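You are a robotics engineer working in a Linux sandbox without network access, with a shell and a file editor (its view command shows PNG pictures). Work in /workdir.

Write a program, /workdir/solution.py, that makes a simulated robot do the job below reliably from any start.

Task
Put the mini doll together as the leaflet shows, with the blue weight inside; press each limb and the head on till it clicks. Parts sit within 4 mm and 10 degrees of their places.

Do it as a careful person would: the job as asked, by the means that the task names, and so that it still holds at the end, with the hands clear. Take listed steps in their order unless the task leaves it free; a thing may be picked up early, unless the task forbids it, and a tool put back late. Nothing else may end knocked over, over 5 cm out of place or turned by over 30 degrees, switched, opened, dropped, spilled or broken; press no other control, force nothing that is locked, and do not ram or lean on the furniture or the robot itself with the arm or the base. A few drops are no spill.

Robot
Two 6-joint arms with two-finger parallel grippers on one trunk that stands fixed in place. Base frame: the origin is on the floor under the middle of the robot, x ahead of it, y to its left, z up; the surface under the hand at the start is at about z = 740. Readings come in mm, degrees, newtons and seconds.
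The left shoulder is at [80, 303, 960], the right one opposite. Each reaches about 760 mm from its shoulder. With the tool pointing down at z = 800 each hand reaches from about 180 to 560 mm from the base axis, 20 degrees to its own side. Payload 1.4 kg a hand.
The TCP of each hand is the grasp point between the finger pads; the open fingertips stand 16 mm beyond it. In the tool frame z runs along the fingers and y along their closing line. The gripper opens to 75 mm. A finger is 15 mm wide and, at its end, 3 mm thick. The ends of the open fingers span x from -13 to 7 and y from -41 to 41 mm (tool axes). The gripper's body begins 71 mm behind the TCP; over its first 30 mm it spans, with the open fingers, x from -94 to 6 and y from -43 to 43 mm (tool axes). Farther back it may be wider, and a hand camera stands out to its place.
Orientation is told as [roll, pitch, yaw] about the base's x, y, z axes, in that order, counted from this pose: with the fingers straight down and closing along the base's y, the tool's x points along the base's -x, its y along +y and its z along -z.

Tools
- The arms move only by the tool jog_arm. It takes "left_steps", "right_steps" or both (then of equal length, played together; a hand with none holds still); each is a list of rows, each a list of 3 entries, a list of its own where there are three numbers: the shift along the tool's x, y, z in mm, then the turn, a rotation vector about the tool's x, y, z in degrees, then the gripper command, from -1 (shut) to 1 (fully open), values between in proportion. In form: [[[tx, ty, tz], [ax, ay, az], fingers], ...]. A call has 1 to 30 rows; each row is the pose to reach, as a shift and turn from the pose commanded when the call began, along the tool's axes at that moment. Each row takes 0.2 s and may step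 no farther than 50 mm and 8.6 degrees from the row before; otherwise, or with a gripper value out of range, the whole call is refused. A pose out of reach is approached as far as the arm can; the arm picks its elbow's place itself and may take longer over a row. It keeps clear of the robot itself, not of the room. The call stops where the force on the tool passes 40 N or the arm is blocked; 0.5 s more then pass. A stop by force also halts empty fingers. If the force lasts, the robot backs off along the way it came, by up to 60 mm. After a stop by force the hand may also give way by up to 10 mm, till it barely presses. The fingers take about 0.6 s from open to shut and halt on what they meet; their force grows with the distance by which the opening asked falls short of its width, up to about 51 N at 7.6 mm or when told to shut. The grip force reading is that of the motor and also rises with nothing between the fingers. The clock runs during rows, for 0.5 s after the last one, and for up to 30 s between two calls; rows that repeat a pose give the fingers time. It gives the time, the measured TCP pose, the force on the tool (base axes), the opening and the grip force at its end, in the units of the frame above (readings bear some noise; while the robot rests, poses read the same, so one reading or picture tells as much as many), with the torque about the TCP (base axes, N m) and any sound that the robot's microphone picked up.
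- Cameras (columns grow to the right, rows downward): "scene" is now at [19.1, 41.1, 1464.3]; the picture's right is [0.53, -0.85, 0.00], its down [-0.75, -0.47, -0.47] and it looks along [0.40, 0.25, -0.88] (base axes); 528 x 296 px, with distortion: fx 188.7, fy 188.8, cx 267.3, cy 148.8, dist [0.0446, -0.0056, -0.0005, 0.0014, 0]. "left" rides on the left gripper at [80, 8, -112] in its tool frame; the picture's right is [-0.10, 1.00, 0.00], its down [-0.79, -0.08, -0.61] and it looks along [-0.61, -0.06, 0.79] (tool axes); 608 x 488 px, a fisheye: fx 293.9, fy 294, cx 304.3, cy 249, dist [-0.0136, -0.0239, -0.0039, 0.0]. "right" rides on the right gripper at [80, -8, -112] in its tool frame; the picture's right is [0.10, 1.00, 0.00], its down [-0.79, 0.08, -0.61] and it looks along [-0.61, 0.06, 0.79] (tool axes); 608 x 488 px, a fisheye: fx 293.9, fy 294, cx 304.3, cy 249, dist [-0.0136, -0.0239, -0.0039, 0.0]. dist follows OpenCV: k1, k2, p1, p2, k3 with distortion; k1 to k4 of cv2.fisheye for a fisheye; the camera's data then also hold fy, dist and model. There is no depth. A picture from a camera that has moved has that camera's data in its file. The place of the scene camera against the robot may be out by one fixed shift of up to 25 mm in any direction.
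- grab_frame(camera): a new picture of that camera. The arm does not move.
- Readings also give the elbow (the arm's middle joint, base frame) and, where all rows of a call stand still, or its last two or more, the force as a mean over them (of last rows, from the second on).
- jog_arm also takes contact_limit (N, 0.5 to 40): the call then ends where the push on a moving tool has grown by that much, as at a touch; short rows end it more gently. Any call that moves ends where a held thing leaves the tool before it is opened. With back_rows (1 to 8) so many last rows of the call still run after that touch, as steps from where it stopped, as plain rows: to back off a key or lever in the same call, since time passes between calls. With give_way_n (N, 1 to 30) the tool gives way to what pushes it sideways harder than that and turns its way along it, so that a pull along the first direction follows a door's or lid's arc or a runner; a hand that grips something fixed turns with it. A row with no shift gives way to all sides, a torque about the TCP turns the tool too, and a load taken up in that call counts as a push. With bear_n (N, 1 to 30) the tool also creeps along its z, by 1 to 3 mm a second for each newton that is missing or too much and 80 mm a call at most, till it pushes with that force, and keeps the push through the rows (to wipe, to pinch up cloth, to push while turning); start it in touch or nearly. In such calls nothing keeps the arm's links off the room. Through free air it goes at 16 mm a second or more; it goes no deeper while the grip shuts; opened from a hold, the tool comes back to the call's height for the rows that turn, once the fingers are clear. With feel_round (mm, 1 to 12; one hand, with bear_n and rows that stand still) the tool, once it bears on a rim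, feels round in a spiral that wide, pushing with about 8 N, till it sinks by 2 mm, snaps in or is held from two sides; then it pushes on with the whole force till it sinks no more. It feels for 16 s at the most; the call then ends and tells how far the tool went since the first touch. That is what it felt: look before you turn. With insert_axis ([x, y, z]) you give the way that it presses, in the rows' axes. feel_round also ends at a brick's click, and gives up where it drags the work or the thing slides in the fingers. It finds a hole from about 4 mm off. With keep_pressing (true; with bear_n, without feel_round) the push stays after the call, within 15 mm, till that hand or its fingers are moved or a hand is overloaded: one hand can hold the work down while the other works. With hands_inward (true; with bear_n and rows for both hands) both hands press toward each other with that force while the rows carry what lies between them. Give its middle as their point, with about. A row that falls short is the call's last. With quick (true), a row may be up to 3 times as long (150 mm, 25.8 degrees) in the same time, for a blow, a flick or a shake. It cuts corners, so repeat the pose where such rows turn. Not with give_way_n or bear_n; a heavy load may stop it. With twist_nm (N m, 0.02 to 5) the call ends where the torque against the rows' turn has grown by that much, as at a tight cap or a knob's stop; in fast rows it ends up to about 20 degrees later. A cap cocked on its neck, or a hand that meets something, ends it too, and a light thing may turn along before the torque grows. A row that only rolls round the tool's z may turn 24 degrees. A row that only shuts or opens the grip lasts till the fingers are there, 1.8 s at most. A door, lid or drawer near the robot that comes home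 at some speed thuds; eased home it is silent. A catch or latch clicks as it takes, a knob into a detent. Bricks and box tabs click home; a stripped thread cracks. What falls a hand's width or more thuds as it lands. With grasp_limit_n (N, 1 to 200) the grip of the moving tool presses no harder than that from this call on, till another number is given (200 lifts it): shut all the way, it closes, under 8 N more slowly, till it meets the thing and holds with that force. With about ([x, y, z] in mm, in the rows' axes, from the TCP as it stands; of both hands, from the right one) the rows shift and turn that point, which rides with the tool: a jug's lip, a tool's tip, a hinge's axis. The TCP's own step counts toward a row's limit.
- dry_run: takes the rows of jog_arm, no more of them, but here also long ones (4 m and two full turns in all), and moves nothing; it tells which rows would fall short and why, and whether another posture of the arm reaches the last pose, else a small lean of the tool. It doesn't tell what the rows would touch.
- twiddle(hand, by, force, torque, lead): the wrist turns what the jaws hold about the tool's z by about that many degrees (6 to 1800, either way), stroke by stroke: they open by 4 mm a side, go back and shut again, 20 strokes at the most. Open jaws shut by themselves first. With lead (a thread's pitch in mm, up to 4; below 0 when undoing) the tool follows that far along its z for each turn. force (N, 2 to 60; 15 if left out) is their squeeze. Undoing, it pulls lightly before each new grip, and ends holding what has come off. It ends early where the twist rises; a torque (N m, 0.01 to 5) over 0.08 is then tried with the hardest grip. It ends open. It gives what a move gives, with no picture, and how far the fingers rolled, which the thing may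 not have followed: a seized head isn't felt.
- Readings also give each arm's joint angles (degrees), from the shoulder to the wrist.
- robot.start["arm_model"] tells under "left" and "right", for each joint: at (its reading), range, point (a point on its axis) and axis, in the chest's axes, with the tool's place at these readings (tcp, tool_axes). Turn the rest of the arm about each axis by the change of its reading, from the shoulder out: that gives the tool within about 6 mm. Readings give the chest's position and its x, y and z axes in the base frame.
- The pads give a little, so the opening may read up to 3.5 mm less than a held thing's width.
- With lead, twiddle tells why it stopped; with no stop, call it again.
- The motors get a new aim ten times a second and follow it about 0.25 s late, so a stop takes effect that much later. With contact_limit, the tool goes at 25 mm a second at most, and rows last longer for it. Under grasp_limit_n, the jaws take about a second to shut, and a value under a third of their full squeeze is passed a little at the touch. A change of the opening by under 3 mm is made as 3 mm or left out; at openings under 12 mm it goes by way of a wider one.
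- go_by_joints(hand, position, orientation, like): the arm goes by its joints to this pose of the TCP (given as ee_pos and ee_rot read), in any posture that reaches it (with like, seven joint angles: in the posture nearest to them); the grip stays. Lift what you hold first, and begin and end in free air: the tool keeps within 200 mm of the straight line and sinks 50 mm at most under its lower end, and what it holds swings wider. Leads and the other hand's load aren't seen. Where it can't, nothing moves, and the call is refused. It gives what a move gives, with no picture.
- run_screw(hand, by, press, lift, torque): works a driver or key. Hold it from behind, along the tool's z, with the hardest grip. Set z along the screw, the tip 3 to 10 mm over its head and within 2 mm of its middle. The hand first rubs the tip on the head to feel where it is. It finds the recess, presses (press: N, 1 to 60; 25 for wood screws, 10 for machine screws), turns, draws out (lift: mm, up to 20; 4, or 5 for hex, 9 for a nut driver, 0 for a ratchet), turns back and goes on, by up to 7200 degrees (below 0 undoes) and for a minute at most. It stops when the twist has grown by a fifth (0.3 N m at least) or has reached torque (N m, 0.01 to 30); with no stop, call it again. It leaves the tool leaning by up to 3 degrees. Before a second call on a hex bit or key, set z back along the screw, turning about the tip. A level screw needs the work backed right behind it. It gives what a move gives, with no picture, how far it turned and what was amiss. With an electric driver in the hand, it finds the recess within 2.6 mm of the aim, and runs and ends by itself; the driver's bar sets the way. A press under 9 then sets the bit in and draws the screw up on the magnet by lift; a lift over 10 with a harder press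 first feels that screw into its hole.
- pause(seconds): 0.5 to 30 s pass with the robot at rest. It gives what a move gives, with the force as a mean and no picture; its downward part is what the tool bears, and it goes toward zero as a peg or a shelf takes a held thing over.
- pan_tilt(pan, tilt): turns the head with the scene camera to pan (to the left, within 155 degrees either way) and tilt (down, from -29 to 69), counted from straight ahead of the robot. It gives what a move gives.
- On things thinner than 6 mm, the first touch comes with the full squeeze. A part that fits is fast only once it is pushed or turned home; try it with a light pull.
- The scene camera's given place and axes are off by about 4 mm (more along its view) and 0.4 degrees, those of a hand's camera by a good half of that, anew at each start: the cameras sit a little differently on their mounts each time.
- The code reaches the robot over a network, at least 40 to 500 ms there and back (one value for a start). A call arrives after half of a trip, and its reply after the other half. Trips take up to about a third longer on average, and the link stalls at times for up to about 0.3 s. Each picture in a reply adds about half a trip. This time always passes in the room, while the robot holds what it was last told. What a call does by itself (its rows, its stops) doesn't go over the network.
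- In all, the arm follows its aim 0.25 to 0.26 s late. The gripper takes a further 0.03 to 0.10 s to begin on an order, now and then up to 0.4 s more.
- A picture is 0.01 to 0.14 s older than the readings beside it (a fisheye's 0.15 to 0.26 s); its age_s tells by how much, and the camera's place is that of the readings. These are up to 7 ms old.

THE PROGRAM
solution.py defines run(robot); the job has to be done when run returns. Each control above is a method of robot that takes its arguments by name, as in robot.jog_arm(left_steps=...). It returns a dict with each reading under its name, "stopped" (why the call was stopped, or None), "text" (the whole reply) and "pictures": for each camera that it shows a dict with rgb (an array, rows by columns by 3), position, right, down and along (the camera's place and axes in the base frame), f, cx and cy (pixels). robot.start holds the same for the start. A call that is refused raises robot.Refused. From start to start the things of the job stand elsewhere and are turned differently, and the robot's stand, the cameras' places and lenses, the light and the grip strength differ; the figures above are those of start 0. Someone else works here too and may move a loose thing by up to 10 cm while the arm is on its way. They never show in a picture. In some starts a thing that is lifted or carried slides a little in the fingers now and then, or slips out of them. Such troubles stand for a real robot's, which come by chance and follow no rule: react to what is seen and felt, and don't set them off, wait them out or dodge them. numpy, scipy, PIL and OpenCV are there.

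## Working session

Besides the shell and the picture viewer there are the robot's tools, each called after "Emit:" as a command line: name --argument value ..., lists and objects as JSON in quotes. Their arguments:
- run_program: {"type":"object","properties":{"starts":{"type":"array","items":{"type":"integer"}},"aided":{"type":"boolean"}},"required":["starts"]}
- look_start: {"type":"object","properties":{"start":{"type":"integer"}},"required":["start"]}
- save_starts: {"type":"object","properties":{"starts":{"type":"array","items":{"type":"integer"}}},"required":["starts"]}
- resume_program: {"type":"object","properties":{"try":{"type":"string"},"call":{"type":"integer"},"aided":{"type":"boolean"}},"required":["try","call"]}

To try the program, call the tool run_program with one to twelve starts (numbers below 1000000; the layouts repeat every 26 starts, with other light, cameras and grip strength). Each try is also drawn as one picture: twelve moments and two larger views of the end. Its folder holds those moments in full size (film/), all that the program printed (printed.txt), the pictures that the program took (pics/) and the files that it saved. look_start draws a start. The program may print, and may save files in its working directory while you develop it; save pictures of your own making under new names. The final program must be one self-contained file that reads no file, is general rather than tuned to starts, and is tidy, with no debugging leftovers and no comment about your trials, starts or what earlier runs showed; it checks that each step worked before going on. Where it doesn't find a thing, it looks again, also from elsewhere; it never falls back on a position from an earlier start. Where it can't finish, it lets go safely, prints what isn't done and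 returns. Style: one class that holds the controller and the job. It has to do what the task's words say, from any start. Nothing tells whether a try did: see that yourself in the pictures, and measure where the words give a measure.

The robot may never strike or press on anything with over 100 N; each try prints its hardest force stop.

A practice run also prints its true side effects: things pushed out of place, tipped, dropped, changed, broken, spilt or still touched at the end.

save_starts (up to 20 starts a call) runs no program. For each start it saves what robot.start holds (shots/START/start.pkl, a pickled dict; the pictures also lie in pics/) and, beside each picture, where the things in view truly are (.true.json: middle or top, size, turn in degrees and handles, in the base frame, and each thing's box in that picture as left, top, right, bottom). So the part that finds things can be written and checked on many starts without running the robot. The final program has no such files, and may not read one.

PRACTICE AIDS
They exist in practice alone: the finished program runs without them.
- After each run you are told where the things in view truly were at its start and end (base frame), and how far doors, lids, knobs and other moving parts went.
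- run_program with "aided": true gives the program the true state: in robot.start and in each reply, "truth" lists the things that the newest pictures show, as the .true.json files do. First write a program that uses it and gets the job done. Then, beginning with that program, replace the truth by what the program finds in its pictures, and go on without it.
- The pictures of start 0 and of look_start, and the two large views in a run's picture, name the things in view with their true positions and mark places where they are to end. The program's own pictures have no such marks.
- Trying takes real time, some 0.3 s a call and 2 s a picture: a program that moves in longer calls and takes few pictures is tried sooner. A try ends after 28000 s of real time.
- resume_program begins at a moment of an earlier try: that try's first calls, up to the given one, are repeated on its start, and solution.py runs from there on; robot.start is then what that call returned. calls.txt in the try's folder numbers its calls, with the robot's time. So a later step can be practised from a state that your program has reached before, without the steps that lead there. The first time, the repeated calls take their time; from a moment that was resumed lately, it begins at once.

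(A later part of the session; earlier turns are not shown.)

```bash
cd /workdir; cat src/l_room.py src/m_plan.py
```

```text
    # ------------------------------------------------------- keeping clear

    def refresh_map(self):
        """Draws the room anew from the survey's pictures, with what is known of the arms by now."""
        shots = [(forward(hand.name, q + hand.offsets) @ hand.mount, view) for hand, q, view, _ in self.shots]
        balls = [moved_balls(pose, part.model.balls) for part, pose in self.shots[-1][3]]
        self.room = map_room(shots, np.vstack(balls + [np.zeros((0, 4))]))

    def body(self, hand, tools, opening):
        """Balls of the hand and its arm at these tool poses."""
        q = self.joints_for(hand, tools) + hand.offsets
        return np.concatenate([moved_balls(tools, hand_balls(opening)), arm_balls(hand.name, q)], -2)

    def gaps(self, balls, absent=()):
        """For sets of balls, a hand's first: what is left beyond safe margins to the room, and the gap to each part."""
        centres, radii = balls[..., :3], balls[..., 3]
        index = np.arange(balls.shape[-2])
        table = centres[..., 2] - radii - TABLE - np.select([index < FINGERS, index < HAND], [1, 4], -np.inf)
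        tall = np.maximum(on_map(self.room.tall, centres), centres[..., 2] - TALL) - radii - 10
        mounts = np.hypot(centres[..., 0] - 60, np.abs(centres[..., 1]) - 300) - 70 - radii
        stand = np.minimum(box_gap(np.maximum(centres, STAND[0] * UP - 1000 * (1 - UP)), STAND) - radii - 6,
                           np.where(centres[..., 2] < 1000, mounts, np.inf))
        room = np.minimum(np.minimum(table, tall), np.where(radii < 40, stand, np.inf)).min(-1)
        parts = np.full(room.shape + (len(self.parts),), np.inf)
        for part in self.known():
            if part not in absent:
                parts[..., part.index] = ball_gaps(balls, moved_balls(self.where(part), part.model.balls), True).min(-1)
        return room, parts

    def assess(self, hand, tools, opening, close=(), absent=(), margin=3):
        """Cost of having the hand at these poses, infinite where it can't be there, and which parts are in its way.

        The hand is meant to come near the close parts; the absent ones will be gone by then.
        """
        shape, tools = tools.shape[:-2], tools.reshape(-1, 4, 4)
        cost, blocked = np.full(len(tools), np.inf), np.zeros((len(tools), len(self.parts)), bool)
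        spare = joint_margin(self.joints_for(hand, tools))
        usable = np.flatnonzero(spare > margin)
        usable = usable[joint_margin(self.joints_for(hand, raised(tools[usable], HOVER))) > 2]
        near = np.isin(np.arange(len(self.parts)), [part.index for part in close])
        for k in np.array_split(usable, len(usable) // 500 + 1):
            room, parts = self.gaps(self.body(hand, tools[k], opening), absent)
            blocked[k] = (parts < 7) & ~near
            tight = np.clip(1 - parts / np.where(near, 6, 22), 0, 1) * ~blocked[k]
            cost[k] = 0.5 * np.clip(1 - spare[k] / 22, 0, 1) ** 2 + 0.4 * (tight ** 2).sum(1)
            cost[k[(room < 0) | (parts[:, near] < 1).any(1)]] = np.inf
        return cost.reshape(shape), blocked.reshape(shape + (len(self.parts),))

    def clearance(self, hand, path):
        """Least gap at each step of a path of readings, for the arm and what it holds."""
        tools, load, other = forward(hand.name, path + hand.offsets) @ hand.slack, self.held(hand), self.other(hand)
        balls, floor = self.body(hand, tools, hand.opening if load else hand.asked), np.full(len(path), np.inf)
        if load:
            model = self.whole_model(load)
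            balls = np.concatenate([balls, moved_balls(tools @ load.pose, model.balls)], 1)
            floor = apply(tools @ load.pose, model.hull)[..., 2].min(1) - TABLE
        room, parts = self.gaps(balls, self.family(load) if load else ())
        arms = ball_gaps(balls, self.body(other, self.where(other), other.opening)).min(1) - 10
        return np.min([room, floor, arms, parts.min(1)], 0)

    def route(self, hand, goal):
        """A path of readings to the goal: up, across by joints, perhaps with the arm drawn in, and down."""
        start, best = self.where(hand), (-np.inf, None)
        ends = self.clearance(hand, self.joints_for(hand, np.array([start, goal])))
        shoulder = np.array([60, 300 * SIDE[hand.name], 1030])
        swings = azimuth(apply(np.array([start, goal]), -WRIST_TO_TCP) - shoulder)
        drawn_in = tool_pose(shoulder + apply(turn(2, swings), (250, 0, 0)), 8, swings)
        for via in ([], self.joints_for(hand, drawn_in), self.joints_for(hand, self.home(hand)[None])):
            for level in max(start[2, 3], goal[2, 3]) + np.array([-300, -60, 0, 30, 60, 100, 150, 210]):
                rises = []
                for pose in (start, goal):
                    rise = self.joints_for(hand, raised(pose, np.arange(0, max(level - pose[2, 3], 0) + 15, 15)))
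                    rises.append(rise[:max(1, np.cumprod(joint_margin(rise) > 1).sum())])
                corners = [rises[0][-1], *via, rises[1][-1]]
                across = np.vstack([np.linspace(a, b, int(np.abs(b - a).max() / 2) + 2)
                                    for a, b in zip(corners, corners[1:])])
                path = np.vstack([rises[0], across, rises[1][::-1]])
                gone, left = (norm(forward(hand.name, path + hand.offsets)[:, :3, 3] - pose[:3, 3])
                              for pose in (start, goal))
                needed = np.minimum(22, np.minimum(ends[0] - 4 + 0.2 * gone, ends[1] - 4 + 0.2 * left))
                gaps = self.clearance(hand, path)
                spare = (gaps - needed).min() - 100 * (gaps.min() < min(ends.min(), 4) - 4)
                path = np.vstack([rises[0][2::2], across[::3], across[-1:], rises[1][::2][::-1]])
                if spare > 0:
                    return path
                best = max(best, (spare, path), key=lambda choice: choice[0])
        if best[0] < -100:
            raise Setback("no free way for the %s hand" % hand.name)
        return best[1]

    def travel(self, hand, goal):
        hand.parked = False
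        self.check(hand, self.follow(hand, self.route(hand, goal)))

    def check(self, hand, done):
        """After a move: has the hand kept what it held, and did it get there?"""
        load = self.held(hand)
        if load and hand.opening < 3:
            self.forget(load)
            raise Setback("the %s slipped out" % load.kind)
        if not done:
            raise Setback("the %s hand was stopped" % hand.name)

    def home(self, hand):
        side = SIDE[hand.name]
        return tool_pose((300, 390 * side, 1030), 8, 20 * side)

    def park(self, hand):
        if not hand.parked:
            self.travel(hand, self.home(hand))
            if hand.adrift:
                self.anchor(hand, hand.q)
            hand.parked = True

    def viewpoint(self, hand, points, distance, slope, avoid=None, opposite=None):
        """Cost and pose of the best free view of some points, from so far off and so many degrees from above.

        It keeps away from the balls to avoid, and looks across the line of sight that is given as opposite.
        """
        leans, headings, point = np.arange(-24, 65, 8), np.arange(0, 360, 10), points[0]
        offs = np.array([(80 - d * np.sin(a * RAD), y * d, d * np.cos(a * RAD) - 112)
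                         for d in distance * np.array([1, 1.3, 1.8]) for a in (2, 16) for y in (-0.4, 0, 0.4)])
        tools = (tool_pose(point, leans[:, None], headings).reshape(-1, 1, 4, 4) @ shift(-offs)).reshape(-1, 4, 4)
        uv = project(hand.view, apply(inverse(tools @ hand.mount), points))
        tools = tools[(in_picture(hand.view, uv, 35) & (uv[..., 1] < 225)).all(1)]
        spare = joint_margin(self.joints_for(hand, tools))
        tools = tools[spare > 5]
        sight = point - (tools @ hand.mount)[:, :3, 3]
        cost = ((np.arccos(-unit(sight)[:, 2]) / RAD - slope) / 30) ** 2 + 1.5 * (norm(sight) / distance - 1)
        cost += 0.3 * np.abs(apply(inverse(tools), point)[:, 1]) / distance + np.clip(1 - spare[spare > 5] / 20, 0, 1)
        if opposite is not None:
            cost += 2 * (unit(sight[:, :2]) @ unit(opposite[:2])) ** 2
        for k in np.array_split(np.argsort(cost), len(cost) // 200 + 1):
            balls = self.body(hand, tools[k], OPEN)
            room, parts = self.gaps(balls)
            free = (room > 8) & (parts.min(1) > 22)
            if avoid is not None:
                rays = point - sight[k, None] * np.linspace(0.15, 0.9, 14)[:, None]
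                free &= ball_gaps(balls, avoid, True).min(1) > 35
                rays = np.dstack([rays, np.zeros(rays.shape[:2])])
                free &= ball_gaps(rays, avoid).min(1) > 12
                free &= ball_gaps(rays, moved_balls(self.where(self.torso), self.whole_model(self.torso).balls)).min(1) > 4
            if free.any():
                return cost[k][free][0], tools[k][free][0]
        return np.inf, None

    # ---------------------------------------------------------------- finding

    def missing(self):
        return [part for part in self.parts if part.parent is None and part.pose is None]

    def survey(self):
        """Looks over the table from high up with both hands, and maps it."""
        for hand in self.hands:
            self.anchor(hand, hand.q)
            self.check(hand, self.slide(hand, raised(self.where(hand), max(1000 - self.where(hand)[2, 3], 1)), step=30))
        for hand in sorted(self.hands, key=lambda h: SIDE[h.name] * self.where(h)[1, 3]):
            self.park(hand)
        for hand in self.hands:
            side = SIDE[hand.name]
            for x, y, tilt, heading in SURVEY:
                self.travel(hand, tool_pose((x, y * side, 1030), tilt, heading * side))
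                self.look(hand)
                self.shots.append((hand, hand.q, hand.view, []))
            self.park(hand)
        self.shots[-1][3].extend((part, self.where(part)) for part in self.known())
        self.refresh_map()

    def visit(self, points, distance, slope, *wanted, any_way=False):
        """Looks at some points with the free hand that has the better view."""
        views = [self.viewpoint(hand, points, distance, slope) + (hand,) for hand in self.hands if not self.held(hand)]
        _, tool, hand = min(views, key=lambda view: view[0] + 0.3 * view[2].parked)
        if tool is None:
            return False
        self.park(self.other(hand))
        self.travel(hand, tool)
        return self.look(hand, *wanted, any_way=any_way)

    def search(self, *wanted):
        """Looks down on one spot of the table after another till these parts are found."""
        spots = MAP[4::16, 4::16][self.room.flat[4::16, 4::16]]
        spots = spots[np.minimum(*(norm(spots[:, :2] - (60, y)) for y in (300, -300))) < 760]
        for slope, any_way in ((15, False), (35, True)):
            lost = [part for part in wanted if part.pose is None]
            hints = [part.last_seen * (1, 1, 0) + (0, 0, TABLE) for part in lost if part.last_seen is not None]
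            centre = np.mean(hints or [self.where(p)[:3, 3] for p in self.known()] or [(450, 0, TABLE)], 0)
            for spot in hints + sorted(spots, key=lambda s: norm(s - centre))[:6 if hints and not any_way else 16]:
                self.visit(spot[None], 290, slope, any_way=any_way or bool(hints))
                if all(part.pose is not None for part in wanted):
                    return True
        return False

    # --------------------------------------------------------------- planning

    def loose(self):
        return [part for part in self.known() if part.parent not in self.parts and part is not self.torso]

    def carried(self):
        return next((part for part in self.parts if part.parent in self.hands), None)

    def move_cost(self, part):
        """Moving a part costs the more, the more often that was tried for the job at hand."""
        return MOVE_COST.get(part.kind, 1.0) + 0.3 * len(self.family(part)[2:]) + 1.2 * part.moves

    def bother(self, blocked):
        """What it costs to clear these parts away."""
        return blocked @ [self.move_cost(self.root(part)) for part in self.parts]

    def gone_by(self, job):
        """The parts that no longer lie about when the job is done."""
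        earlier = {other.kind for other in self.jobs if other.rank < job.rank}
        return [part for part in self.loose() if part.kind in earlier or part.kind == job.kind != "leg"]

    def rate_sites(self, sites):
        """For poses of the doll: what the remaining jobs cost there, and the tool poses that they need."""
        doll = self.family(self.torso)
        total, in_way = np.zeros(len(sites)), np.zeros((len(sites), len(self.parts)), bool)
        legs, lanes, rows, due = [], [], np.arange(len(sites)), 5
        for job in self.jobs:
            absent, ways = doll + self.gone_by(job), []
            for hand in self.hands:
                roles = [(hand, lane_of(job, job.samples), HOLDS[job.kind][0])]
                if job.holds is not None:
                    roles.append((self.other(hand), job.holds[None, [17, 18, 22]], OPEN))
                way = Record(cost=0, blocked=False, tools=[])
                for worker, tools, opening in roles:
                    tools = sites[:, None, None] @ tools
                    cost, blocked = self.assess(worker, tools, opening, absent=absent, margin=8)
                    cost, blocked = cost.max(1), blocked.any(1)
                    k = (cost + self.bother(blocked)).argmin(1)
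                    way.cost, way.blocked = way.cost + cost[rows, k], way.blocked | blocked[rows, k]
                    way.tools.append(tools[rows, 0, k])
                ways.append(way)
            first = np.less(*(way.cost + self.bother(way.blocked) for way in ways))[:, None]
            cost = np.where(first[:, 0], ways[0].cost, ways[1].cost)
            blocked = np.where(first, ways[0].blocked, ways[1].blocked)
            lanes += [np.where(first[..., None], *tools) for tools in zip(*(way.tools for way in ways))]
            total += np.minimum(cost, 2.5)
            if job.rank == max(1, self.jobs[0].rank):
                due = np.minimum(due, cost)
            if job.kind == "leg":
                legs.append(blocked[:, 3:5].sum(1))
                blocked[:, 3:5] = False
            in_way |= blocked
        if len(legs) == 2:
            total += MOVE_COST["leg"] * (np.minimum(*legs) > 1)
        return total + due + self.bother(in_way), np.stack(lanes, 1)

    def stations(self, part, poses, keep_free=None):
        """Cost of having the part lie at these poses; infinite off the bare table, or too near other things."""
        balls = moved_balls(poses, self.whole_model(part).balls)
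        others = [moved_balls(self.where(p), p.model.balls) for p in self.known() if p not in self.family(part)]
        gap = ball_gaps(balls * (1, 1, 0, 1), np.vstack(others + [(0, 0, 0, 0)]) * (1, 1, 0, 1)).min(1)
        edge = (on_map(self.room.edge, balls) - balls[..., 3]).min(1)
        cost = 0.4 * np.clip(1 - gap / 50, 0, 1) + 0.4 * np.clip(1 - edge / 60, 0, 1)
        cost[(gap < 18) | (edge < 22)] = np.inf
        if keep_free is not None:
            k = np.flatnonzero(cost < np.inf)
            cost[k[ball_gaps(balls[k] * (1, 1, -1, 1), keep_free * (1, 1, -1, 1), True).min(1) < 16]] += 3
        return cost

    def picks(self, part):
        """The ways to take the part where it lies: for each hand and grasp the cost and what is in the way."""
        if part.parent in self.hands:
            return Record(tools=inverse(part.pose)[None], firm=np.array([part.firm]),
                          cost=np.array([[0 if hand is part.parent else np.inf] for hand in self.hands]),
                          blocked=np.zeros((2, 1, len(self.parts)), bool))
        pose = self.where(part)
        grasps = grasps_of(part.kind, part.model, pose)
        rated = [self.assess(hand, pose @ grasps.tools, HOLDS[part.kind][0], self.family(part)) for hand in self.hands]
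        cost, grasps.blocked = (np.array(x) for x in zip(*rated))
        grasps.cost = cost + grasps.cost
        return grasps

    def uses(self, job, part, grasps):
        """The ways to bring the part to its seat by these grasps: for each hand and grasp, cost, seat and hindrances."""
        doll, site = self.family(self.torso), self.where(self.torso)
        tools = shift(job.out * (RELEASE if part is self.weight else 0)) @ job.seats @ grasps.tools[:, None]
        liking = 0.5 * ((tilt_of(tools) - job.tilts[1]) / 24) ** 2 + 0.5 * tools[..., 2, 1] ** 2
        fit = grasps.firm[:, None] & (tilt_of(tools) > job.tilts[0])
        absent = [part] + self.gone_by(job)
        result = Record(cost=[], blocked=[], seat=[])
        for hand in self.hands:
            cost, blocked = np.full(fit.shape, np.inf), np.zeros(fit.shape + (len(self.parts),), bool)
            rated = self.assess(hand, site @ lane_of(job, tools[fit]), HOLDS[job.kind][0], doll, absent, 6)
            cost[fit], blocked[fit] = rated[0].max(0) + liking[fit], rated[1].any(0)
            if job.holds is not None:
                holding, in_way = self.assess(self.other(hand), site @ job.holds, OPEN, doll, absent, 6)
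                k = (holding + self.bother(in_way)).argmin()
                cost, blocked = cost + holding[k], blocked | in_way[k]
            rows, seat = np.arange(len(cost)), (cost + self.bother(blocked)).argmin(1)
            for column, values in zip(vars(result).values(), (cost[rows, seat], blocked[rows, seat], seat)):
                column.append(values)
        return Record(**{name: np.array(column) for name, column in vars(result).items()})

    def best_grasps(self, cost, count):
        """Hands and indices of the cheapest grasps, shuffled a little for variety."""
        order = np.argsort(cost + 0.5 * self.random.random(cost.shape), None)[:count]
        return [(self.hands[h], k) for h, k in zip(*np.unravel_index(order, cost.shape)) if cost[h, k] < np.inf]

    def reachable(self, part, poses, grasps, cost, count):
        """For poses of the part: the least cost of one of these grasps there, and its number among those given back."""
        choices = self.best_grasps(cost, count)
        table = np.full((len(poses), max(len(choices), 1)), np.inf)
        for column, (hand, k) in enumerate(choices):
            there, blocked = self.assess(hand, poses @ grasps.tools[k], HOLDS[part.kind][0], absent=self.family(part))
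            table[:, column] = cost[hand.index, k] + there + (100 if part.parent else 2) * self.bother(blocked)
        return table.min(1), table.argmin(1), choices

    def move(self, part, poses, cost, worth=np.inf):
        """Moves the part to the best of these poses that one grasp allows, or first clears the way for that.

        Does nothing, and tells so, where that would cost more than it is worth.
        """
        grasps = self.picks(part)
        order = np.argsort(cost)[:900]
        poses, cost = poses[order][cost[order] < np.inf], cost[order][cost[order] < np.inf]
        carry, column, choices = self.reachable(part, poses, grasps, grasps.cost + 2 * self.bother(grasps.blocked), 70)
        total = cost + carry + norm(poses[:, :3, 3] - self.where(part)[:3, 3]) / 1500
        if not (total < worth).any():
            return False
        station, (hand, k) = poses[total.argmin()], choices[column[total.argmin()]]
        lanes = np.array([self.where(part), station]) @ grasps.tools[k]
        in_way = self.assess(hand, lanes, HOLDS[part.kind][0], absent=self.family(part))[1].any(0)
        if in_way.any() and not part.parent:
            balls = moved_balls(lanes, hand_balls(OPEN)).reshape(-1, 4)
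            self.clear_away(self.parts[in_way.argmax()], np.vstack([balls, moved_balls(station, part.model.balls)]))
        else:
            part.firm, part.moves = grasps.firm[k], part.moves + 1
            self.pick(hand, part, grasps.tools[k])
            self.put_down(hand, part, station)
        return True

    def places(self, part, count):
        """Poses at which the part could lie in its usual way within reach, drawn by chance."""
        cells = MAP[(self.room.edge > 30) & (MAP[..., 0] < 680) & (np.abs(MAP[..., 1]) < 480)]
        cells = cells[self.random.integers(len(cells), size=count)] + self.random.uniform(-5, 5, (count, 3)) * (1, 1, 0)
        return shift(cells) @ turn(2, self.random.uniform(0, 360, count)) @ REST[part.kind]

    def restage(self, part, keep_free=None, weight=1.0):
        """Lays the part where it can be taken as its job needs, or at least nearer to that."""
        poses = self.places(part, 2500)
        cost = self.stations(part, poses, keep_free)
        poses, cost = poses[cost < np.inf], cost[cost < np.inf]
        grasps = grasps_of(part.kind, part.model, raised(REST[part.kind], TABLE))
        uses = np.min([self.uses(job, part, grasps).cost for job in self.jobs if job.kind == part.kind], 0)
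        later = self.reachable(part, poses, grasps, uses - min(uses.min(), 9), 8)[0]
        middling = norm(poses[:, :2, 3] - (420, 0)) / 200
        if not self.move(part, poses, cost + np.minimum(weight * later, weight * 2 + middling + part.moves)):
            raise Setback("no way to move the %s" % part.kind)

    def clear_away(self, part, keep_free):
        """Moves a part out of these balls, and out of the way of the jobs to come."""
        self.depth += 1
        part = self.root(part)
        if self.depth > 4:
            raise Setback("the %s is in the way" % part.kind)
        if part is self.torso:
            return self.place_doll(np.inf, keep_free)
        site = self.where(self.torso) if self.site is None else self.site
        lanes = moved_balls(self.rate_sites(site[None])[1][0], hand_balls(OPEN)[::2]).reshape(-1, 4)
        self.restage(part, np.vstack([keep_free, lanes, moved_balls(site, self.footprint())]), 0.5)

    def footprint(self):
        """Balls of the whole doll in the torso's frame."""
        return np.vstack([self.whole_model(self.torso).balls]
                         + [moved_balls(job.seats[0], self.models[job.kind].balls) for job in self.jobs])

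    def rate_doll(self, sites):
        feet = moved_balls(sites, self.footprint())
        edge = (on_map(self.room.edge, feet) - feet[..., 3]).min(1)
        crowd = self.gaps(feet, self.family(self.torso) + [self.weight])[1] < 6
        return self.rate_sites(sites)[0] + np.clip((15 - edge) / 10, 0, 5) + 0.5 * crowd.sum(1)

    def place_doll(self, worth, keep_free=None):
        """Moves the doll to where the remaining jobs cost least, if that is less than it is worth."""
        sites = self.places(self.torso, 7000)
        sites = sites[joint_margin(backward("left", tool_pose(sites[:, :3, 3] + 100 * UP, 50, -20))) > 0]
        sites = sites[joint_margin(backward("right", tool_pose(sites[:, :3, 3] + 100 * UP, 50, 20))) > 0]
        cost = self.stations(self.torso, sites, keep_free)
        sites, cost = sites[cost < np.inf][:1500], cost[cost < np.inf][:1500]
        cost += self.rate_doll(sites)
        self.site = sites[cost.argmin()]
        by_stages = cost.min() + self.move_cost(self.torso) + 0.1 * cost + 0.5
        moved = self.move(self.torso, sites, np.minimum(cost, by_stages), worth)
        self.site = None
        if not moved and worth == np.inf:
            raise Setback("no way to move the doll")
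        return moved

    def options(self, part, direct):
        """The best way to do each job that is due with this part, as it lies or after laying it elsewhere."""
        grasps = self.picks(part) if direct else grasps_of(part.kind, part.model, raised(REST[part.kind], TABLE))
        for job in self.jobs:
            if job.rank == self.jobs[0].rank and job.kind == part.kind:
                uses = self.uses(job, part, grasps)
                blocked = uses.blocked | (grasps.blocked if direct else False)
                cost = uses.cost + self.bother(blocked) + (grasps.cost if direct else self.move_cost(part) + 0.7)
                cost += 0.2 * self.setbacks * self.random.random(cost.shape)
                h, k = np.unravel_index(cost.argmin(), cost.shape)
                yield Record(cost=cost[h, k], job=job, part=part, hand=self.hands[h], direct=direct,
                             grasp=grasps.tools[k], seat=job.seats[uses.seat[h, k]], blocked=blocked[h, k])

    def prepare(self):
        """The next job with its part, hand, grasp and seat; or None after a move that makes one easier."""
        self.depth, load, site = 0, self.carried(), self.where(self.torso)
        self.refresh_map()
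        upright = site[2, 2] > 0.95 and load is not self.torso
        due = {job.kind for job in self.jobs if job.rank == self.jobs[0].rank}
        plans = [plan for part in self.loose() if part.kind in due and upright and load in (None, part)
                 for direct in (True, False) for plan in self.options(part, direct)]
        best = min(plans, key=lambda plan: plan.cost, default=Record(cost=np.inf))
        ready = best.cost < np.inf and best.direct and not best.blocked.any()
        if load not in (None, self.torso) and not (ready and self.setbacks < 3):
            self.restage(load)
        elif best.cost == np.inf:
            self.place_doll(np.inf)
        elif not load and (best.cost > 3 or not self.done) and self.place_doll(
                self.rate_doll(site[None])[0] + max(best.cost - 4, 0) - self.move_cost(self.torso)):
            pass
        elif best.blocked.any():
            lanes = np.array([site @ best.seat] + [self.where(best.part)] * best.direct) @ best.grasp
            self.clear_away(self.parts[best.blocked.argmax()], moved_balls(lanes, hand_balls(OPEN)).reshape(-1, 4))
        elif not best.direct:
            self.restage(best.part)
        else:
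            return best
        return None
```

```bash
cd /workdir; cat src/n_skills.py src/o_run.py src/x_dev.py
```

```text
    # --------------------------------------------------------------- handling

    def find_in_place(self, hand, part):
        """Looks at a part that is about to be touched, which must not have gone far."""
        before = self.where(part)
        if not self.look(hand, part) and not self.look(hand, part, any_way=True):
            if part.pose is not None:
                self.forget(part)
            raise Setback("the %s is not where it was" % part.kind)
        change = twist_of(inverse(before) @ self.where(part))
        if norm(change[:3]) > 40 or norm(change[3:]) > 25:
            raise Setback("the %s has moved" % part.kind)

    def grip(self, hand, part, grasp):
        """Comes down on a part, looking on the way, and shuts the fingers on it."""
        hand.asked = HOLDS[part.kind][0]
        self.travel(hand, raised(self.where(part) @ grasp, HOVER))
        for heights, step in (((HOVER, 40), 12), ((40, 14), 8), ((14, 0), 4)):
            self.find_in_place(hand, part)
            goal = self.where(part) @ grasp
            room, parts = self.gaps(self.body(hand, goal, hand.asked), self.family(part))
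            if min(room + 3, parts.min(), joint_margin(self.joints_for(hand, goal))) < 0:
                raise Setback("no room to take the %s" % part.kind)
            self.check(hand, self.slide(hand, *raised(goal, np.array(heights)), step=step))
        self.look(hand, part)
        self.settle(hand, self.where(part) @ grasp, 1.0, tries=6)
        self.check(hand, self.set_grip(hand, 0))
        if hand.opening < 3:
            raise Setback("the fingers missed the %s" % part.kind)
        self.put_in_fingers(hand, part)

    def inspect(self, hand, part):
        """Finds how a part sits in the fingers, in which it may have slid."""
        for mm, degrees in ((1, 2), (4, 10), (10, 25)):
            self.loosen(part, mm, degrees)
            if self.look(hand, part):
                return
            self.check(hand, True)
        raise Setback("the %s doesn't show in the hand" % part.kind)

    def pick(self, hand, part, grasp):
        self.park(self.other(hand))
        if part.parent is hand:
            return
        self.grip(hand, part, grasp)
        self.hand_over(part, hand)
        self.inspect(hand, part)
        self.check(hand, self.slide(hand, raised(self.where(hand), 30), step=8))

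    def release(self, hand, part):
        """Opens the fingers round a part, which settles as they do, and looks at it."""
        self.set_grip(hand, HOLDS[part.kind][0])
        self.slacken(hand, 1)
        self.loosen(self.root(part), 1, 2)
        self.look(hand, part)

    def withdraw(self, hand, back=0):
        """Backs off by so much and rises clear."""
        clear, hand.way_out = self.where(hand) @ shift(0, 0, -back), None
        self.slide(hand, clear, raised(clear, HOVER - back), step=8)

    def put_down(self, hand, part, station):
        """Sets the held part down till it bears on the table."""
        def goal(height):
            return raised(station @ inverse(part.pose), height)

        self.travel(hand, goal(HOVER))
        for height, step in ((30, 12), (7, 6)):
            self.inspect(hand, part)
            q = self.joints_for(hand, goal(np.array([7])))
            if self.clearance(hand, q)[0] < -2 or joint_margin(q)[0] < 0:
                raise Setback("no room to set the %s down" % part.kind)
            self.check(hand, self.slide(hand, goal(height), step=step))
        self.settle(hand, goal(6), 1.0, tries=6)
        self.check(hand, self.slide(hand, goal(-6), step=3, learn=False))
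        self.play([(hand, np.array([hand.q + hand.bias] * 3))])
        self.hand_over(part, None)
        self.loosen(part, 1.5, 4)
        self.put_on_table(part)
        self.release(hand, part)
        self.withdraw(hand)
        self.find_in_place(hand, part)

    # ------------------------------------------------------------- assembling

    def aimed(self, plan, gap, aside=0):
        """Tool pose at which the held part is so far out of its seat."""
        return self.where(self.torso) @ shift(plan.job.out * gap + aside) @ plan.seat @ inverse(plan.part.pose)

    def offset(self, plan):
        """How far the part is out of its seat and how far aside, in the torso's frame, and by how much it is turned."""
        pose = inverse(self.where(self.torso)) @ self.where(plan.part)
        away, turned = pose[:3, 3] - plan.seat[:3, 3], norm(twist_of(inverse(plan.seat) @ pose)[3:])
        return away @ plan.job.out, away - plan.job.out * (away @ plan.job.out), turned

    def watch(self, plan, touched=0.0):
        """The cameras look at the part and the doll, which may have given way where they were touched."""
        for doubt in (touched, touched + 1.5, touched + 4):
            self.loosen(plan.part, 0.1 + doubt, 0.3 + 2.5 * doubt)
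            self.loosen(self.torso, 0.1 + doubt, 0.3 + 2 * doubt)
            seen = {}
            for hand in plan.watchers:
                self.slacken(hand, 0.15 + min(touched, 0.5))
                self.look(hand, self.torso, plan.part)
                seen[hand] = {part for part in self.parts if part.fit and part.fit.good}
            self.check(plan.hand, True)
            if (set.union(*seen.values()) if plan.holder else seen[plan.watchers[0]]) >= {self.torso, plan.part}:
                return
        raise Setback("lost sight of the %s or of the doll" % plan.part.kind)

    def observe(self, plan):
        """The other hand lends its camera, from the side."""
        helper, job = self.other(plan.hand), plan.job
        lane = self.body(plan.hand, np.array([self.where(plan.hand), self.aimed(plan, job.entry)]), plan.hand.opening)
        points = apply(self.where(self.torso), plan.seat[:3, 3] + np.outer(job.entry + np.array([0, -20, 50]), job.out))
        sight = points[0] - (self.aimed(plan, job.entry) @ plan.hand.mount)[:3, 3]
        tool = self.viewpoint(helper, points, 160, 70 if job.out[2] else 55, lane.reshape(-1, 4), sight)[1]
        if tool is not None:
            self.travel(helper, tool)
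            plan.watchers.insert(0, helper)

    def hold(self, plan):
        """The other hand takes the torso and holds it down."""
        helper, site, job = self.other(plan.hand), self.where(self.torso), plan.job
        cost, blocked = self.assess(helper, site @ job.holds, OPEN, self.family(self.torso), [plan.part])
        apart = ball_gaps(self.body(helper, site @ job.holds, OPEN),
                          self.body(plan.hand, self.aimed(plan, 0), plan.hand.opening)).min(1)
        cost += self.bother(blocked) * 10 + 2 * np.clip(1 - apart / 30, 0, 2) ** 2 + 25 * job.holds[:, 1, 1] ** 2
        if cost.min() > 10:
            raise Setback("no room to hold the torso")
        self.grip(helper, self.torso, shift(job.out) @ job.holds[cost.argmin()])
        plan.holder, plan.watchers = helper, [helper, plan.hand]
        self.put_on_table(self.torso)
        self.watch(plan, 0.7)

    def engage(self, plan):
        """Strokes towards the seat, each aimed by how the last one missed, till the part has entered."""
        hand, entry, aim = plan.hand, plan.job.entry, np.zeros(3)
        magnet = plan.part is self.soother
        for attempt in range(12):
            self.check(hand, self.slide(hand, self.aimed(plan, entry + 12, aim), step=4))
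            self.check(hand, self.slide(hand, self.aimed(plan, entry + 3, aim), step=1.5, learn=False))
            self.watch(plan)
            gap, aside, _ = self.offset(plan)
            if norm(aside) < (2 if magnet else 0.8) + 0.15 * attempt and not self.clicked:
                depth = 2 + 0.3 * attempt if magnet else 6
                self.check(hand, self.slide(hand, self.aimed(plan, entry - depth, aim), step=1.2, learn=False))
                if not self.clicked:
                    self.watch(plan, 0.5)
                    gap, aside, _ = self.offset(plan)
            if self.clicked or (gap < entry - 2.5 and not magnet):
                return
            aim -= 0.6 * aside
        raise Setback("the %s won't enter" % plan.part.kind)

    def pulse(self, plan, force, lean):
        """One push on the part, with the holder pushing back. Leaning keeps the hands' bodies apart."""
        site = self.where(self.torso)
        push, point = -force * site[:3, :3] @ plan.job.out, apply(site, plan.seat[:3, 3])
        leads = [(plan.hand, self.strain(plan.hand, push, point))]
        if plan.holder:
            leads.append((plan.holder, self.strain(plan.holder, -0.7 * push, point)
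                          + self.strain(plan.holder, -0.4 * force * UP, site[:3, 3])))
        shares, plans = np.r_[np.linspace(0, 1, 8), 1, 1, np.linspace(1, 0, 7)], []
        for hand, lead in leads:
            tools = forward(hand.name, backward(hand.name, hand.command) + lead * shares[:, None])
            plans.append((hand, backward(hand.name, tools @ turn(1, -lean * shares))))
        return self.play(plans)

    def press(self, plan):
        """Pushes harder and harder till the part clicks, and enters it anew where it has come askew."""
        force, lean = 8, 0
        for _ in range(12):
            gap, aside, turned = self.offset(plan)
            if not self.clicked and (gap > plan.job.entry - 2 or norm(aside) > 2 or turned > 4):
                self.check(plan.hand, self.slide(plan.hand, self.aimed(plan, gap, aside), step=1.5, learn=False))
                self.engage(plan)
            done = self.clicked or self.pulse(plan, force, lean)
            if self.clicked:
                return
            force, lean = (min(force + 3, 28), lean) if done else (force, min(lean + 6, 18))
            self.watch(plan, 0.7)
        raise Setback("the %s doesn't click" % plan.part.kind)

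    def seated(self, plan):
        """Whether the picture just taken, or one from elsewhere, shows the part at its place."""
        for slope in (None, 50, 25, 65, 40):
            if slope:
                self.loosen(self.torso, 1, 2)
                self.visit(apply(self.where(plan.part), plan.part.model.middle)[None], 170, slope, self.torso, plan.part)
            if self.torso.pose is None:
                return False
            if plan.part.fit and plan.part.fit.good:
                gap, aside, turned = self.offset(plan)
                if np.hypot(gap, norm(aside)) < 4 and turned < 10:
                    return True
        return False

    def assemble(self, plan):
        """Takes the part, brings it to its seat, makes it fast and lets go."""
        hand, part, job = plan.hand, plan.part, plan.job
        plan.holder, plan.watchers, part.firm = None, [hand], True
        self.pick(hand, part, plan.grasp)
        self.travel(hand, raised(self.aimed(plan, job.entry + RUN_UP), 50 - 35 * job.out[2]))
        self.inspect(hand, part)
        self.find_in_place(hand, self.torso)
        self.check(hand, self.slide(hand, raised(self.aimed(plan, job.entry + RUN_UP), 12 - 12 * job.out[2]), step=8))
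        self.observe(plan)
        self.watch(plan, 2)
        hand.way_out, self.clicked = self.where(self.torso)[:3, :3] @ job.out * (job.entry + 20), False
        self.engage(plan)
        if part is self.weight:
            self.slide(hand, self.aimed(plan, RELEASE), step=4, learn=False)
        elif not self.clicked:
            if job.holds is not None:
                self.hold(plan)
            self.press(plan)
        self.assume(part, self.torso, plan.seat, 1, 3)
        self.release(hand, part)
        seen = part.fit.good
        self.withdraw(hand, 25 if part is self.soother else 0)
        self.look(hand, self.torso, part)
        if plan.holder:
            self.park(hand)
            self.release(plan.holder, self.torso)
            self.withdraw(plan.holder)
        if not (seen or self.seated(plan)):
            self.forget(part)
            raise Setback("the %s is not at its place" % part.kind)
        self.jobs.remove(job)
        self.done.append(plan)
        for other in self.parts:
            other.moves = 0

    # ---------------------------------------------------------- the whole job

    def recover(self):
        """After a setback: draws a part back from its seat, lets go of whatever is not carried, and rises."""
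        self.note(self.robot.pause(seconds=1))
        for hand in sorted(self.hands, key=lambda h: not self.held(h)):
            if self.held(hand) and hand.opening < 3:
                self.forget(self.held(hand))
            if hand.asked == 0 and not self.held(hand):
                self.play([(hand, np.linspace(backward(hand.name, hand.command), hand.q, 5))])
                self.set_grip(hand, hand.wide)
            if hand.way_out is not None:
                self.slide(hand, shift(hand.way_out) @ self.where(hand), step=4)
            if self.where(hand)[2, 3] < TABLE + 2 * HOVER:
                self.withdraw(hand)
            hand.way_out = None
        if self.torso.pose is not None and not self.torso.parent:
            self.loosen(self.torso, 2, 4)

    def step(self):
        """Does the next thing that is to be done; tells whether more may follow."""
        if not self.shots:
            self.survey()
        if self.missing() and not self.search(*self.missing()):
            print("Not found:", ", ".join(part.kind for part in self.missing()))
            return False
        if self.jobs:
            plan = self.prepare()
            if plan:
                self.assemble(plan)
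                self.setbacks = 0
            return True
        plan = self.done[-1]
        plan.part.fit = None
        if not self.seated(plan):
            self.jobs.append(self.done.pop().job)
            self.forget(plan.part)
        return bool(self.jobs)

    def finish(self):
        """Sets down what is still held and takes both hands clear."""
        for _ in range(3):
            try:
                if self.carried():
                    self.restage(self.carried())
                for hand in sorted(self.hands, key=lambda h: -self.where(h)[2, 3]):
                    self.park(hand)
                return
            except (Setback, self.robot.Refused):
                self.recover()

    def run(self):
        for _ in range(60):
            try:
                if self.setbacks > 10 or not self.step():
                    break
            except (Setback, self.robot.Refused) as setback:
                print("Setback:", setback)
                self.setbacks += 1
                self.recover()
        self.finish()
        print("Not fitted: " + ", ".join(job.kind for job in self.jobs) if self.jobs else "The doll is put together.")


def run(robot):
    DollMaker(robot).run()


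import pickle, time, os, sys, types
sys.modules['rec'] = types.ModuleType('rec'); sys.modules['rec'].Record = Record; Record.__module__ = 'rec'
np.set_printoptions(precision=2, suppress=True, linewidth=190)


def true_pose(t):
    c = np.array(t['centre'], float); n = t['name'].split()[-1]
    if n in ('torso', 'head'):
        return n, shift(c[0], c[1], TABLE) @ turn(2, t['yaw'] - 90) @ shift(-2.2 * (n == 'head'), 0, 0)
    if n == 'leg':
        return n, shift(c[0], c[1], TABLE) @ turn(2, t['yaw'] + 173.3) @ shift(-40, 0, 0) @ REST[n]
    if n == 'arm':
        n, s = ('left arm', 1) if t['tilt'] == 94 else ('right arm', -1)
        return n, shift(c[0], c[1], TABLE) @ turn(2, t['yaw'] + 90 * s) @ shift(-22.5, 20 * s, 0) @ REST[n]
    return n, shift(c[0], c[1], TABLE)


class Counting:
    def __init__(s, robot):
        s.r = robot; s.start = robot.start; s.Refused = robot.Refused; s.n = 0; s.last = robot.start; s.truth = robot.start.get('truth')
    def __getattr__(s, k):
        def f(**kw):
            s.n += 1; s.last = getattr(s.r, k)(**kw)
            if s.last.get('truth'): s.truth = s.last['truth']
            if s.last.get('stopped'): print('#%d STOPPED' % s.n, s.last['stopped'])
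            extra = [l for l in s.last['text'].split('\n') if not l.startswith(('left', 'right', 'clock', 'chest', 'head pan', 'stops so far', 'stopped in'))]
            extra += [l for l in s.last['text'].split('\n') if 'reach' in l]
            if extra and k != 'grab_frame': print('#%d' % s.n, k, extra)
            return s.last
        return f


class Trial(DollMaker):
    quiet = True
    def __init__(s, robot):
        os.makedirs('dbg', exist_ok=True)
        if 'BLOB' in globals():
            s.robot = Counting(robot); s.models = build_models(); s.load(BLOB)
        else: super().__init__(Counting(robot))
    def say(s, *a): print('#%d' % s.robot.n, *a)
    def state(s, full):
        return pickle.dumps({k: v for k, v in s.__dict__.items() if k not in ('robot', 'models', 'view', 'shots', 'plan') and (full or k != 'room')}, 4)
    def dump(s, name):
        for p in s.parts: p.model = None
        views = [h.__dict__.pop('view', None) for h in s.hands]
        open('dbg/%s.pkl' % name, 'wb').write(pickle.dumps((s.robot.n, s.state(not name.isdigit()))))
        for p in s.parts: p.model = s.models[p.kind]
        for h, v in zip(s.hands, views): h.view = v
    def load(s, blob):
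        s.robot.n, st = pickle.loads(blob); s.__dict__.update(pickle.loads(st)); s.shots = [None]; s.clicked = False
        for j in s.jobs:
            for k in list_jobs():
                if k.kind == j.kind and norm(k.seats[0, :3, 3] - j.seats[0, :3, 3]) < 12: j.__dict__.update(k.__dict__)
        for h in s.hands: h.view = Record(focal=np.array([294., 294]), centre=np.array([304., 246]), lens=[0, -.0039, -.0239, -.0136, 1], green=np.zeros((488, 608)))
        for p in s.parts: p.model = s.models[p.kind]
    def snapshot(s, hand):
        v = super().snapshot(hand); s.dump('%04d' % s.robot.n)
        pickle.dump(dict(s.robot.last['pictures'][hand.name], rgb=cv2.imencode('.png', v.rgb)[1], hand=hand.name), open('dbg/%04d.pic' % s.robot.n, 'wb'))
        return v
    def draw(s, view):
        k = 2; im = cv2.resize((255 * (view.rgb / 255.) ** .7).astype(np.uint8), None, fx=k, fy=k, interpolation=cv2.INTER_CUBIC)
        for p in s.known():
            l = outline(view, p.model, s.expectation(view, p).pose, s.surroundings(view, p))
            if len(l.point) < 3: continue
            find_edges(view, l, 3)
            for uv, q, o in zip(project(view, l.point), l.sure, l.offset):
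                cv2.circle(im, tuple(np.round(uv * k + .5).astype(int).tolist()), 1, (80, 80, 255) if q < .3 else (0, 255, 0) if abs(o) < 1 else (255, 0, 0), -1)
        cv2.imwrite('dbg/%04d_%s.jpg' % (s.robot.n, view.hand.name), im[..., ::-1])
    def look(s, hand, *wanted, **kw):
        r = super().look(hand, *wanted, **kw); s.draw(hand.view)
        s.say('look', hand.name, r, ' '.join('%s%s:%.2f/%d/%d' % ('' if p.fit.good else '!', p.kind.replace(' ', '')[:5], p.fit.match, p.fit.shown, p.fit.oddness) for p in s.known() if p.fit and p.fit.shown > 15))
        return r
    def settle(s, hand, goal, within=0.6, point=(0, 0, 0), *a, **kw):
        n = s.robot.n; r = super().settle(hand, goal, within, point, *a, **kw)
        if not s.quiet or not r: s.say('settle', hand.name, r, s.robot.n - n, twist_about(apply(s.where(hand), point), goal @ inverse(s.where(hand))), 'bias', hand.bias, 'band', hand.band)
        return r
    def follow(s, hand, path, learn=True, extra=0.):
        q0, c0 = hand.q.copy(), backward(hand.name, hand.command); r = super().follow(hand, path, learn, extra)
        with open('dbg/follow.txt', 'a') as f: print(s.robot.n, hand.index, int(learn), len(path), *np.r_[q0, c0, path[-1], backward(hand.name, hand.command), hand.q].round(3), file=f)
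        return r
    def from_truth(s, things):
        for t in things:
            k, P = true_pose(t)
            for p in s.parts:
                if p.kind == k and (p.pose is None or norm(p.pose[:3, 3] - P[:3, 3]) < 20):
                    if p.pose is None: s.assume(p, None, P, 2, 3); s.put_on_table(p)
                    break
    def refresh_map(s):
        if s.shots[0] is not None: super().refresh_map()
    def pick(s, hand, part, grasp):
        s.say('PICK', hand.name, part.kind, 'at', twist_of(s.where(part)), 'tilt %.0f' % tilt_of(s.where(part) @ grasp)); super().pick(hand, part, grasp)
        s.say('picked', hand.opening, twist_of(grasp @ part.pose))
    def put_down(s, hand, part, station):
        s.say('PUT', twist_of(station)); super().put_down(hand, part, station); s.say('put', twist_of(inverse(station) @ s.where(part)))
    def watch(s, plan, touched=0.):
        a = twist_of(inverse(s.where(s.torso) @ plan.seat) @ s.where(plan.part)); super().watch(plan, touched)
        s.say('read', a[:3], 'seen', twist_of(inverse(s.where(s.torso) @ plan.seat) @ s.where(plan.part)), 'F', plan.hand.force)
    def prepare(s):
        s.dump('P%04d' % s.robot.n); return super().prepare()
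    def hold(s, plan):
        s.plan = plan; s.dump('hold%04d' % s.robot.n); s.say('HOLD'); super().hold(plan)
    def pulse(s, plan, *a):
        r = super().pulse(plan, *a); s.say('pulse', plan.job.kind, a, r, 'SNAP' * s.clicked); return r
    def press(s, plan):
        s.plan = plan; s.dump('press%04d' % s.robot.n); super().press(plan)
    def assemble(s, plan):
        s.say('JOB', plan.job.kind); super().assemble(plan); s.say('done', plan.job.kind, twist_of(inverse(plan.seat) @ plan.part.pose))
    def recover(s):
        import traceback; s.say('RECOVER', [(f.name, f.lineno) for f in traceback.extract_tb(sys.exc_info()[2])][2:]); super().recover()
    def forget(s, part):
        s.say('FORGET', part.kind); super().forget(part)
    def accept(s, view, part, fit, anew):
        super().accept(view, part, fit, anew)
        if anew: s.say('FOUND', part.kind, twist_of(s.where(part)).round(), 'merit %.2f' % fit.merit)


def run(robot):
    Trial(robot).run()
```

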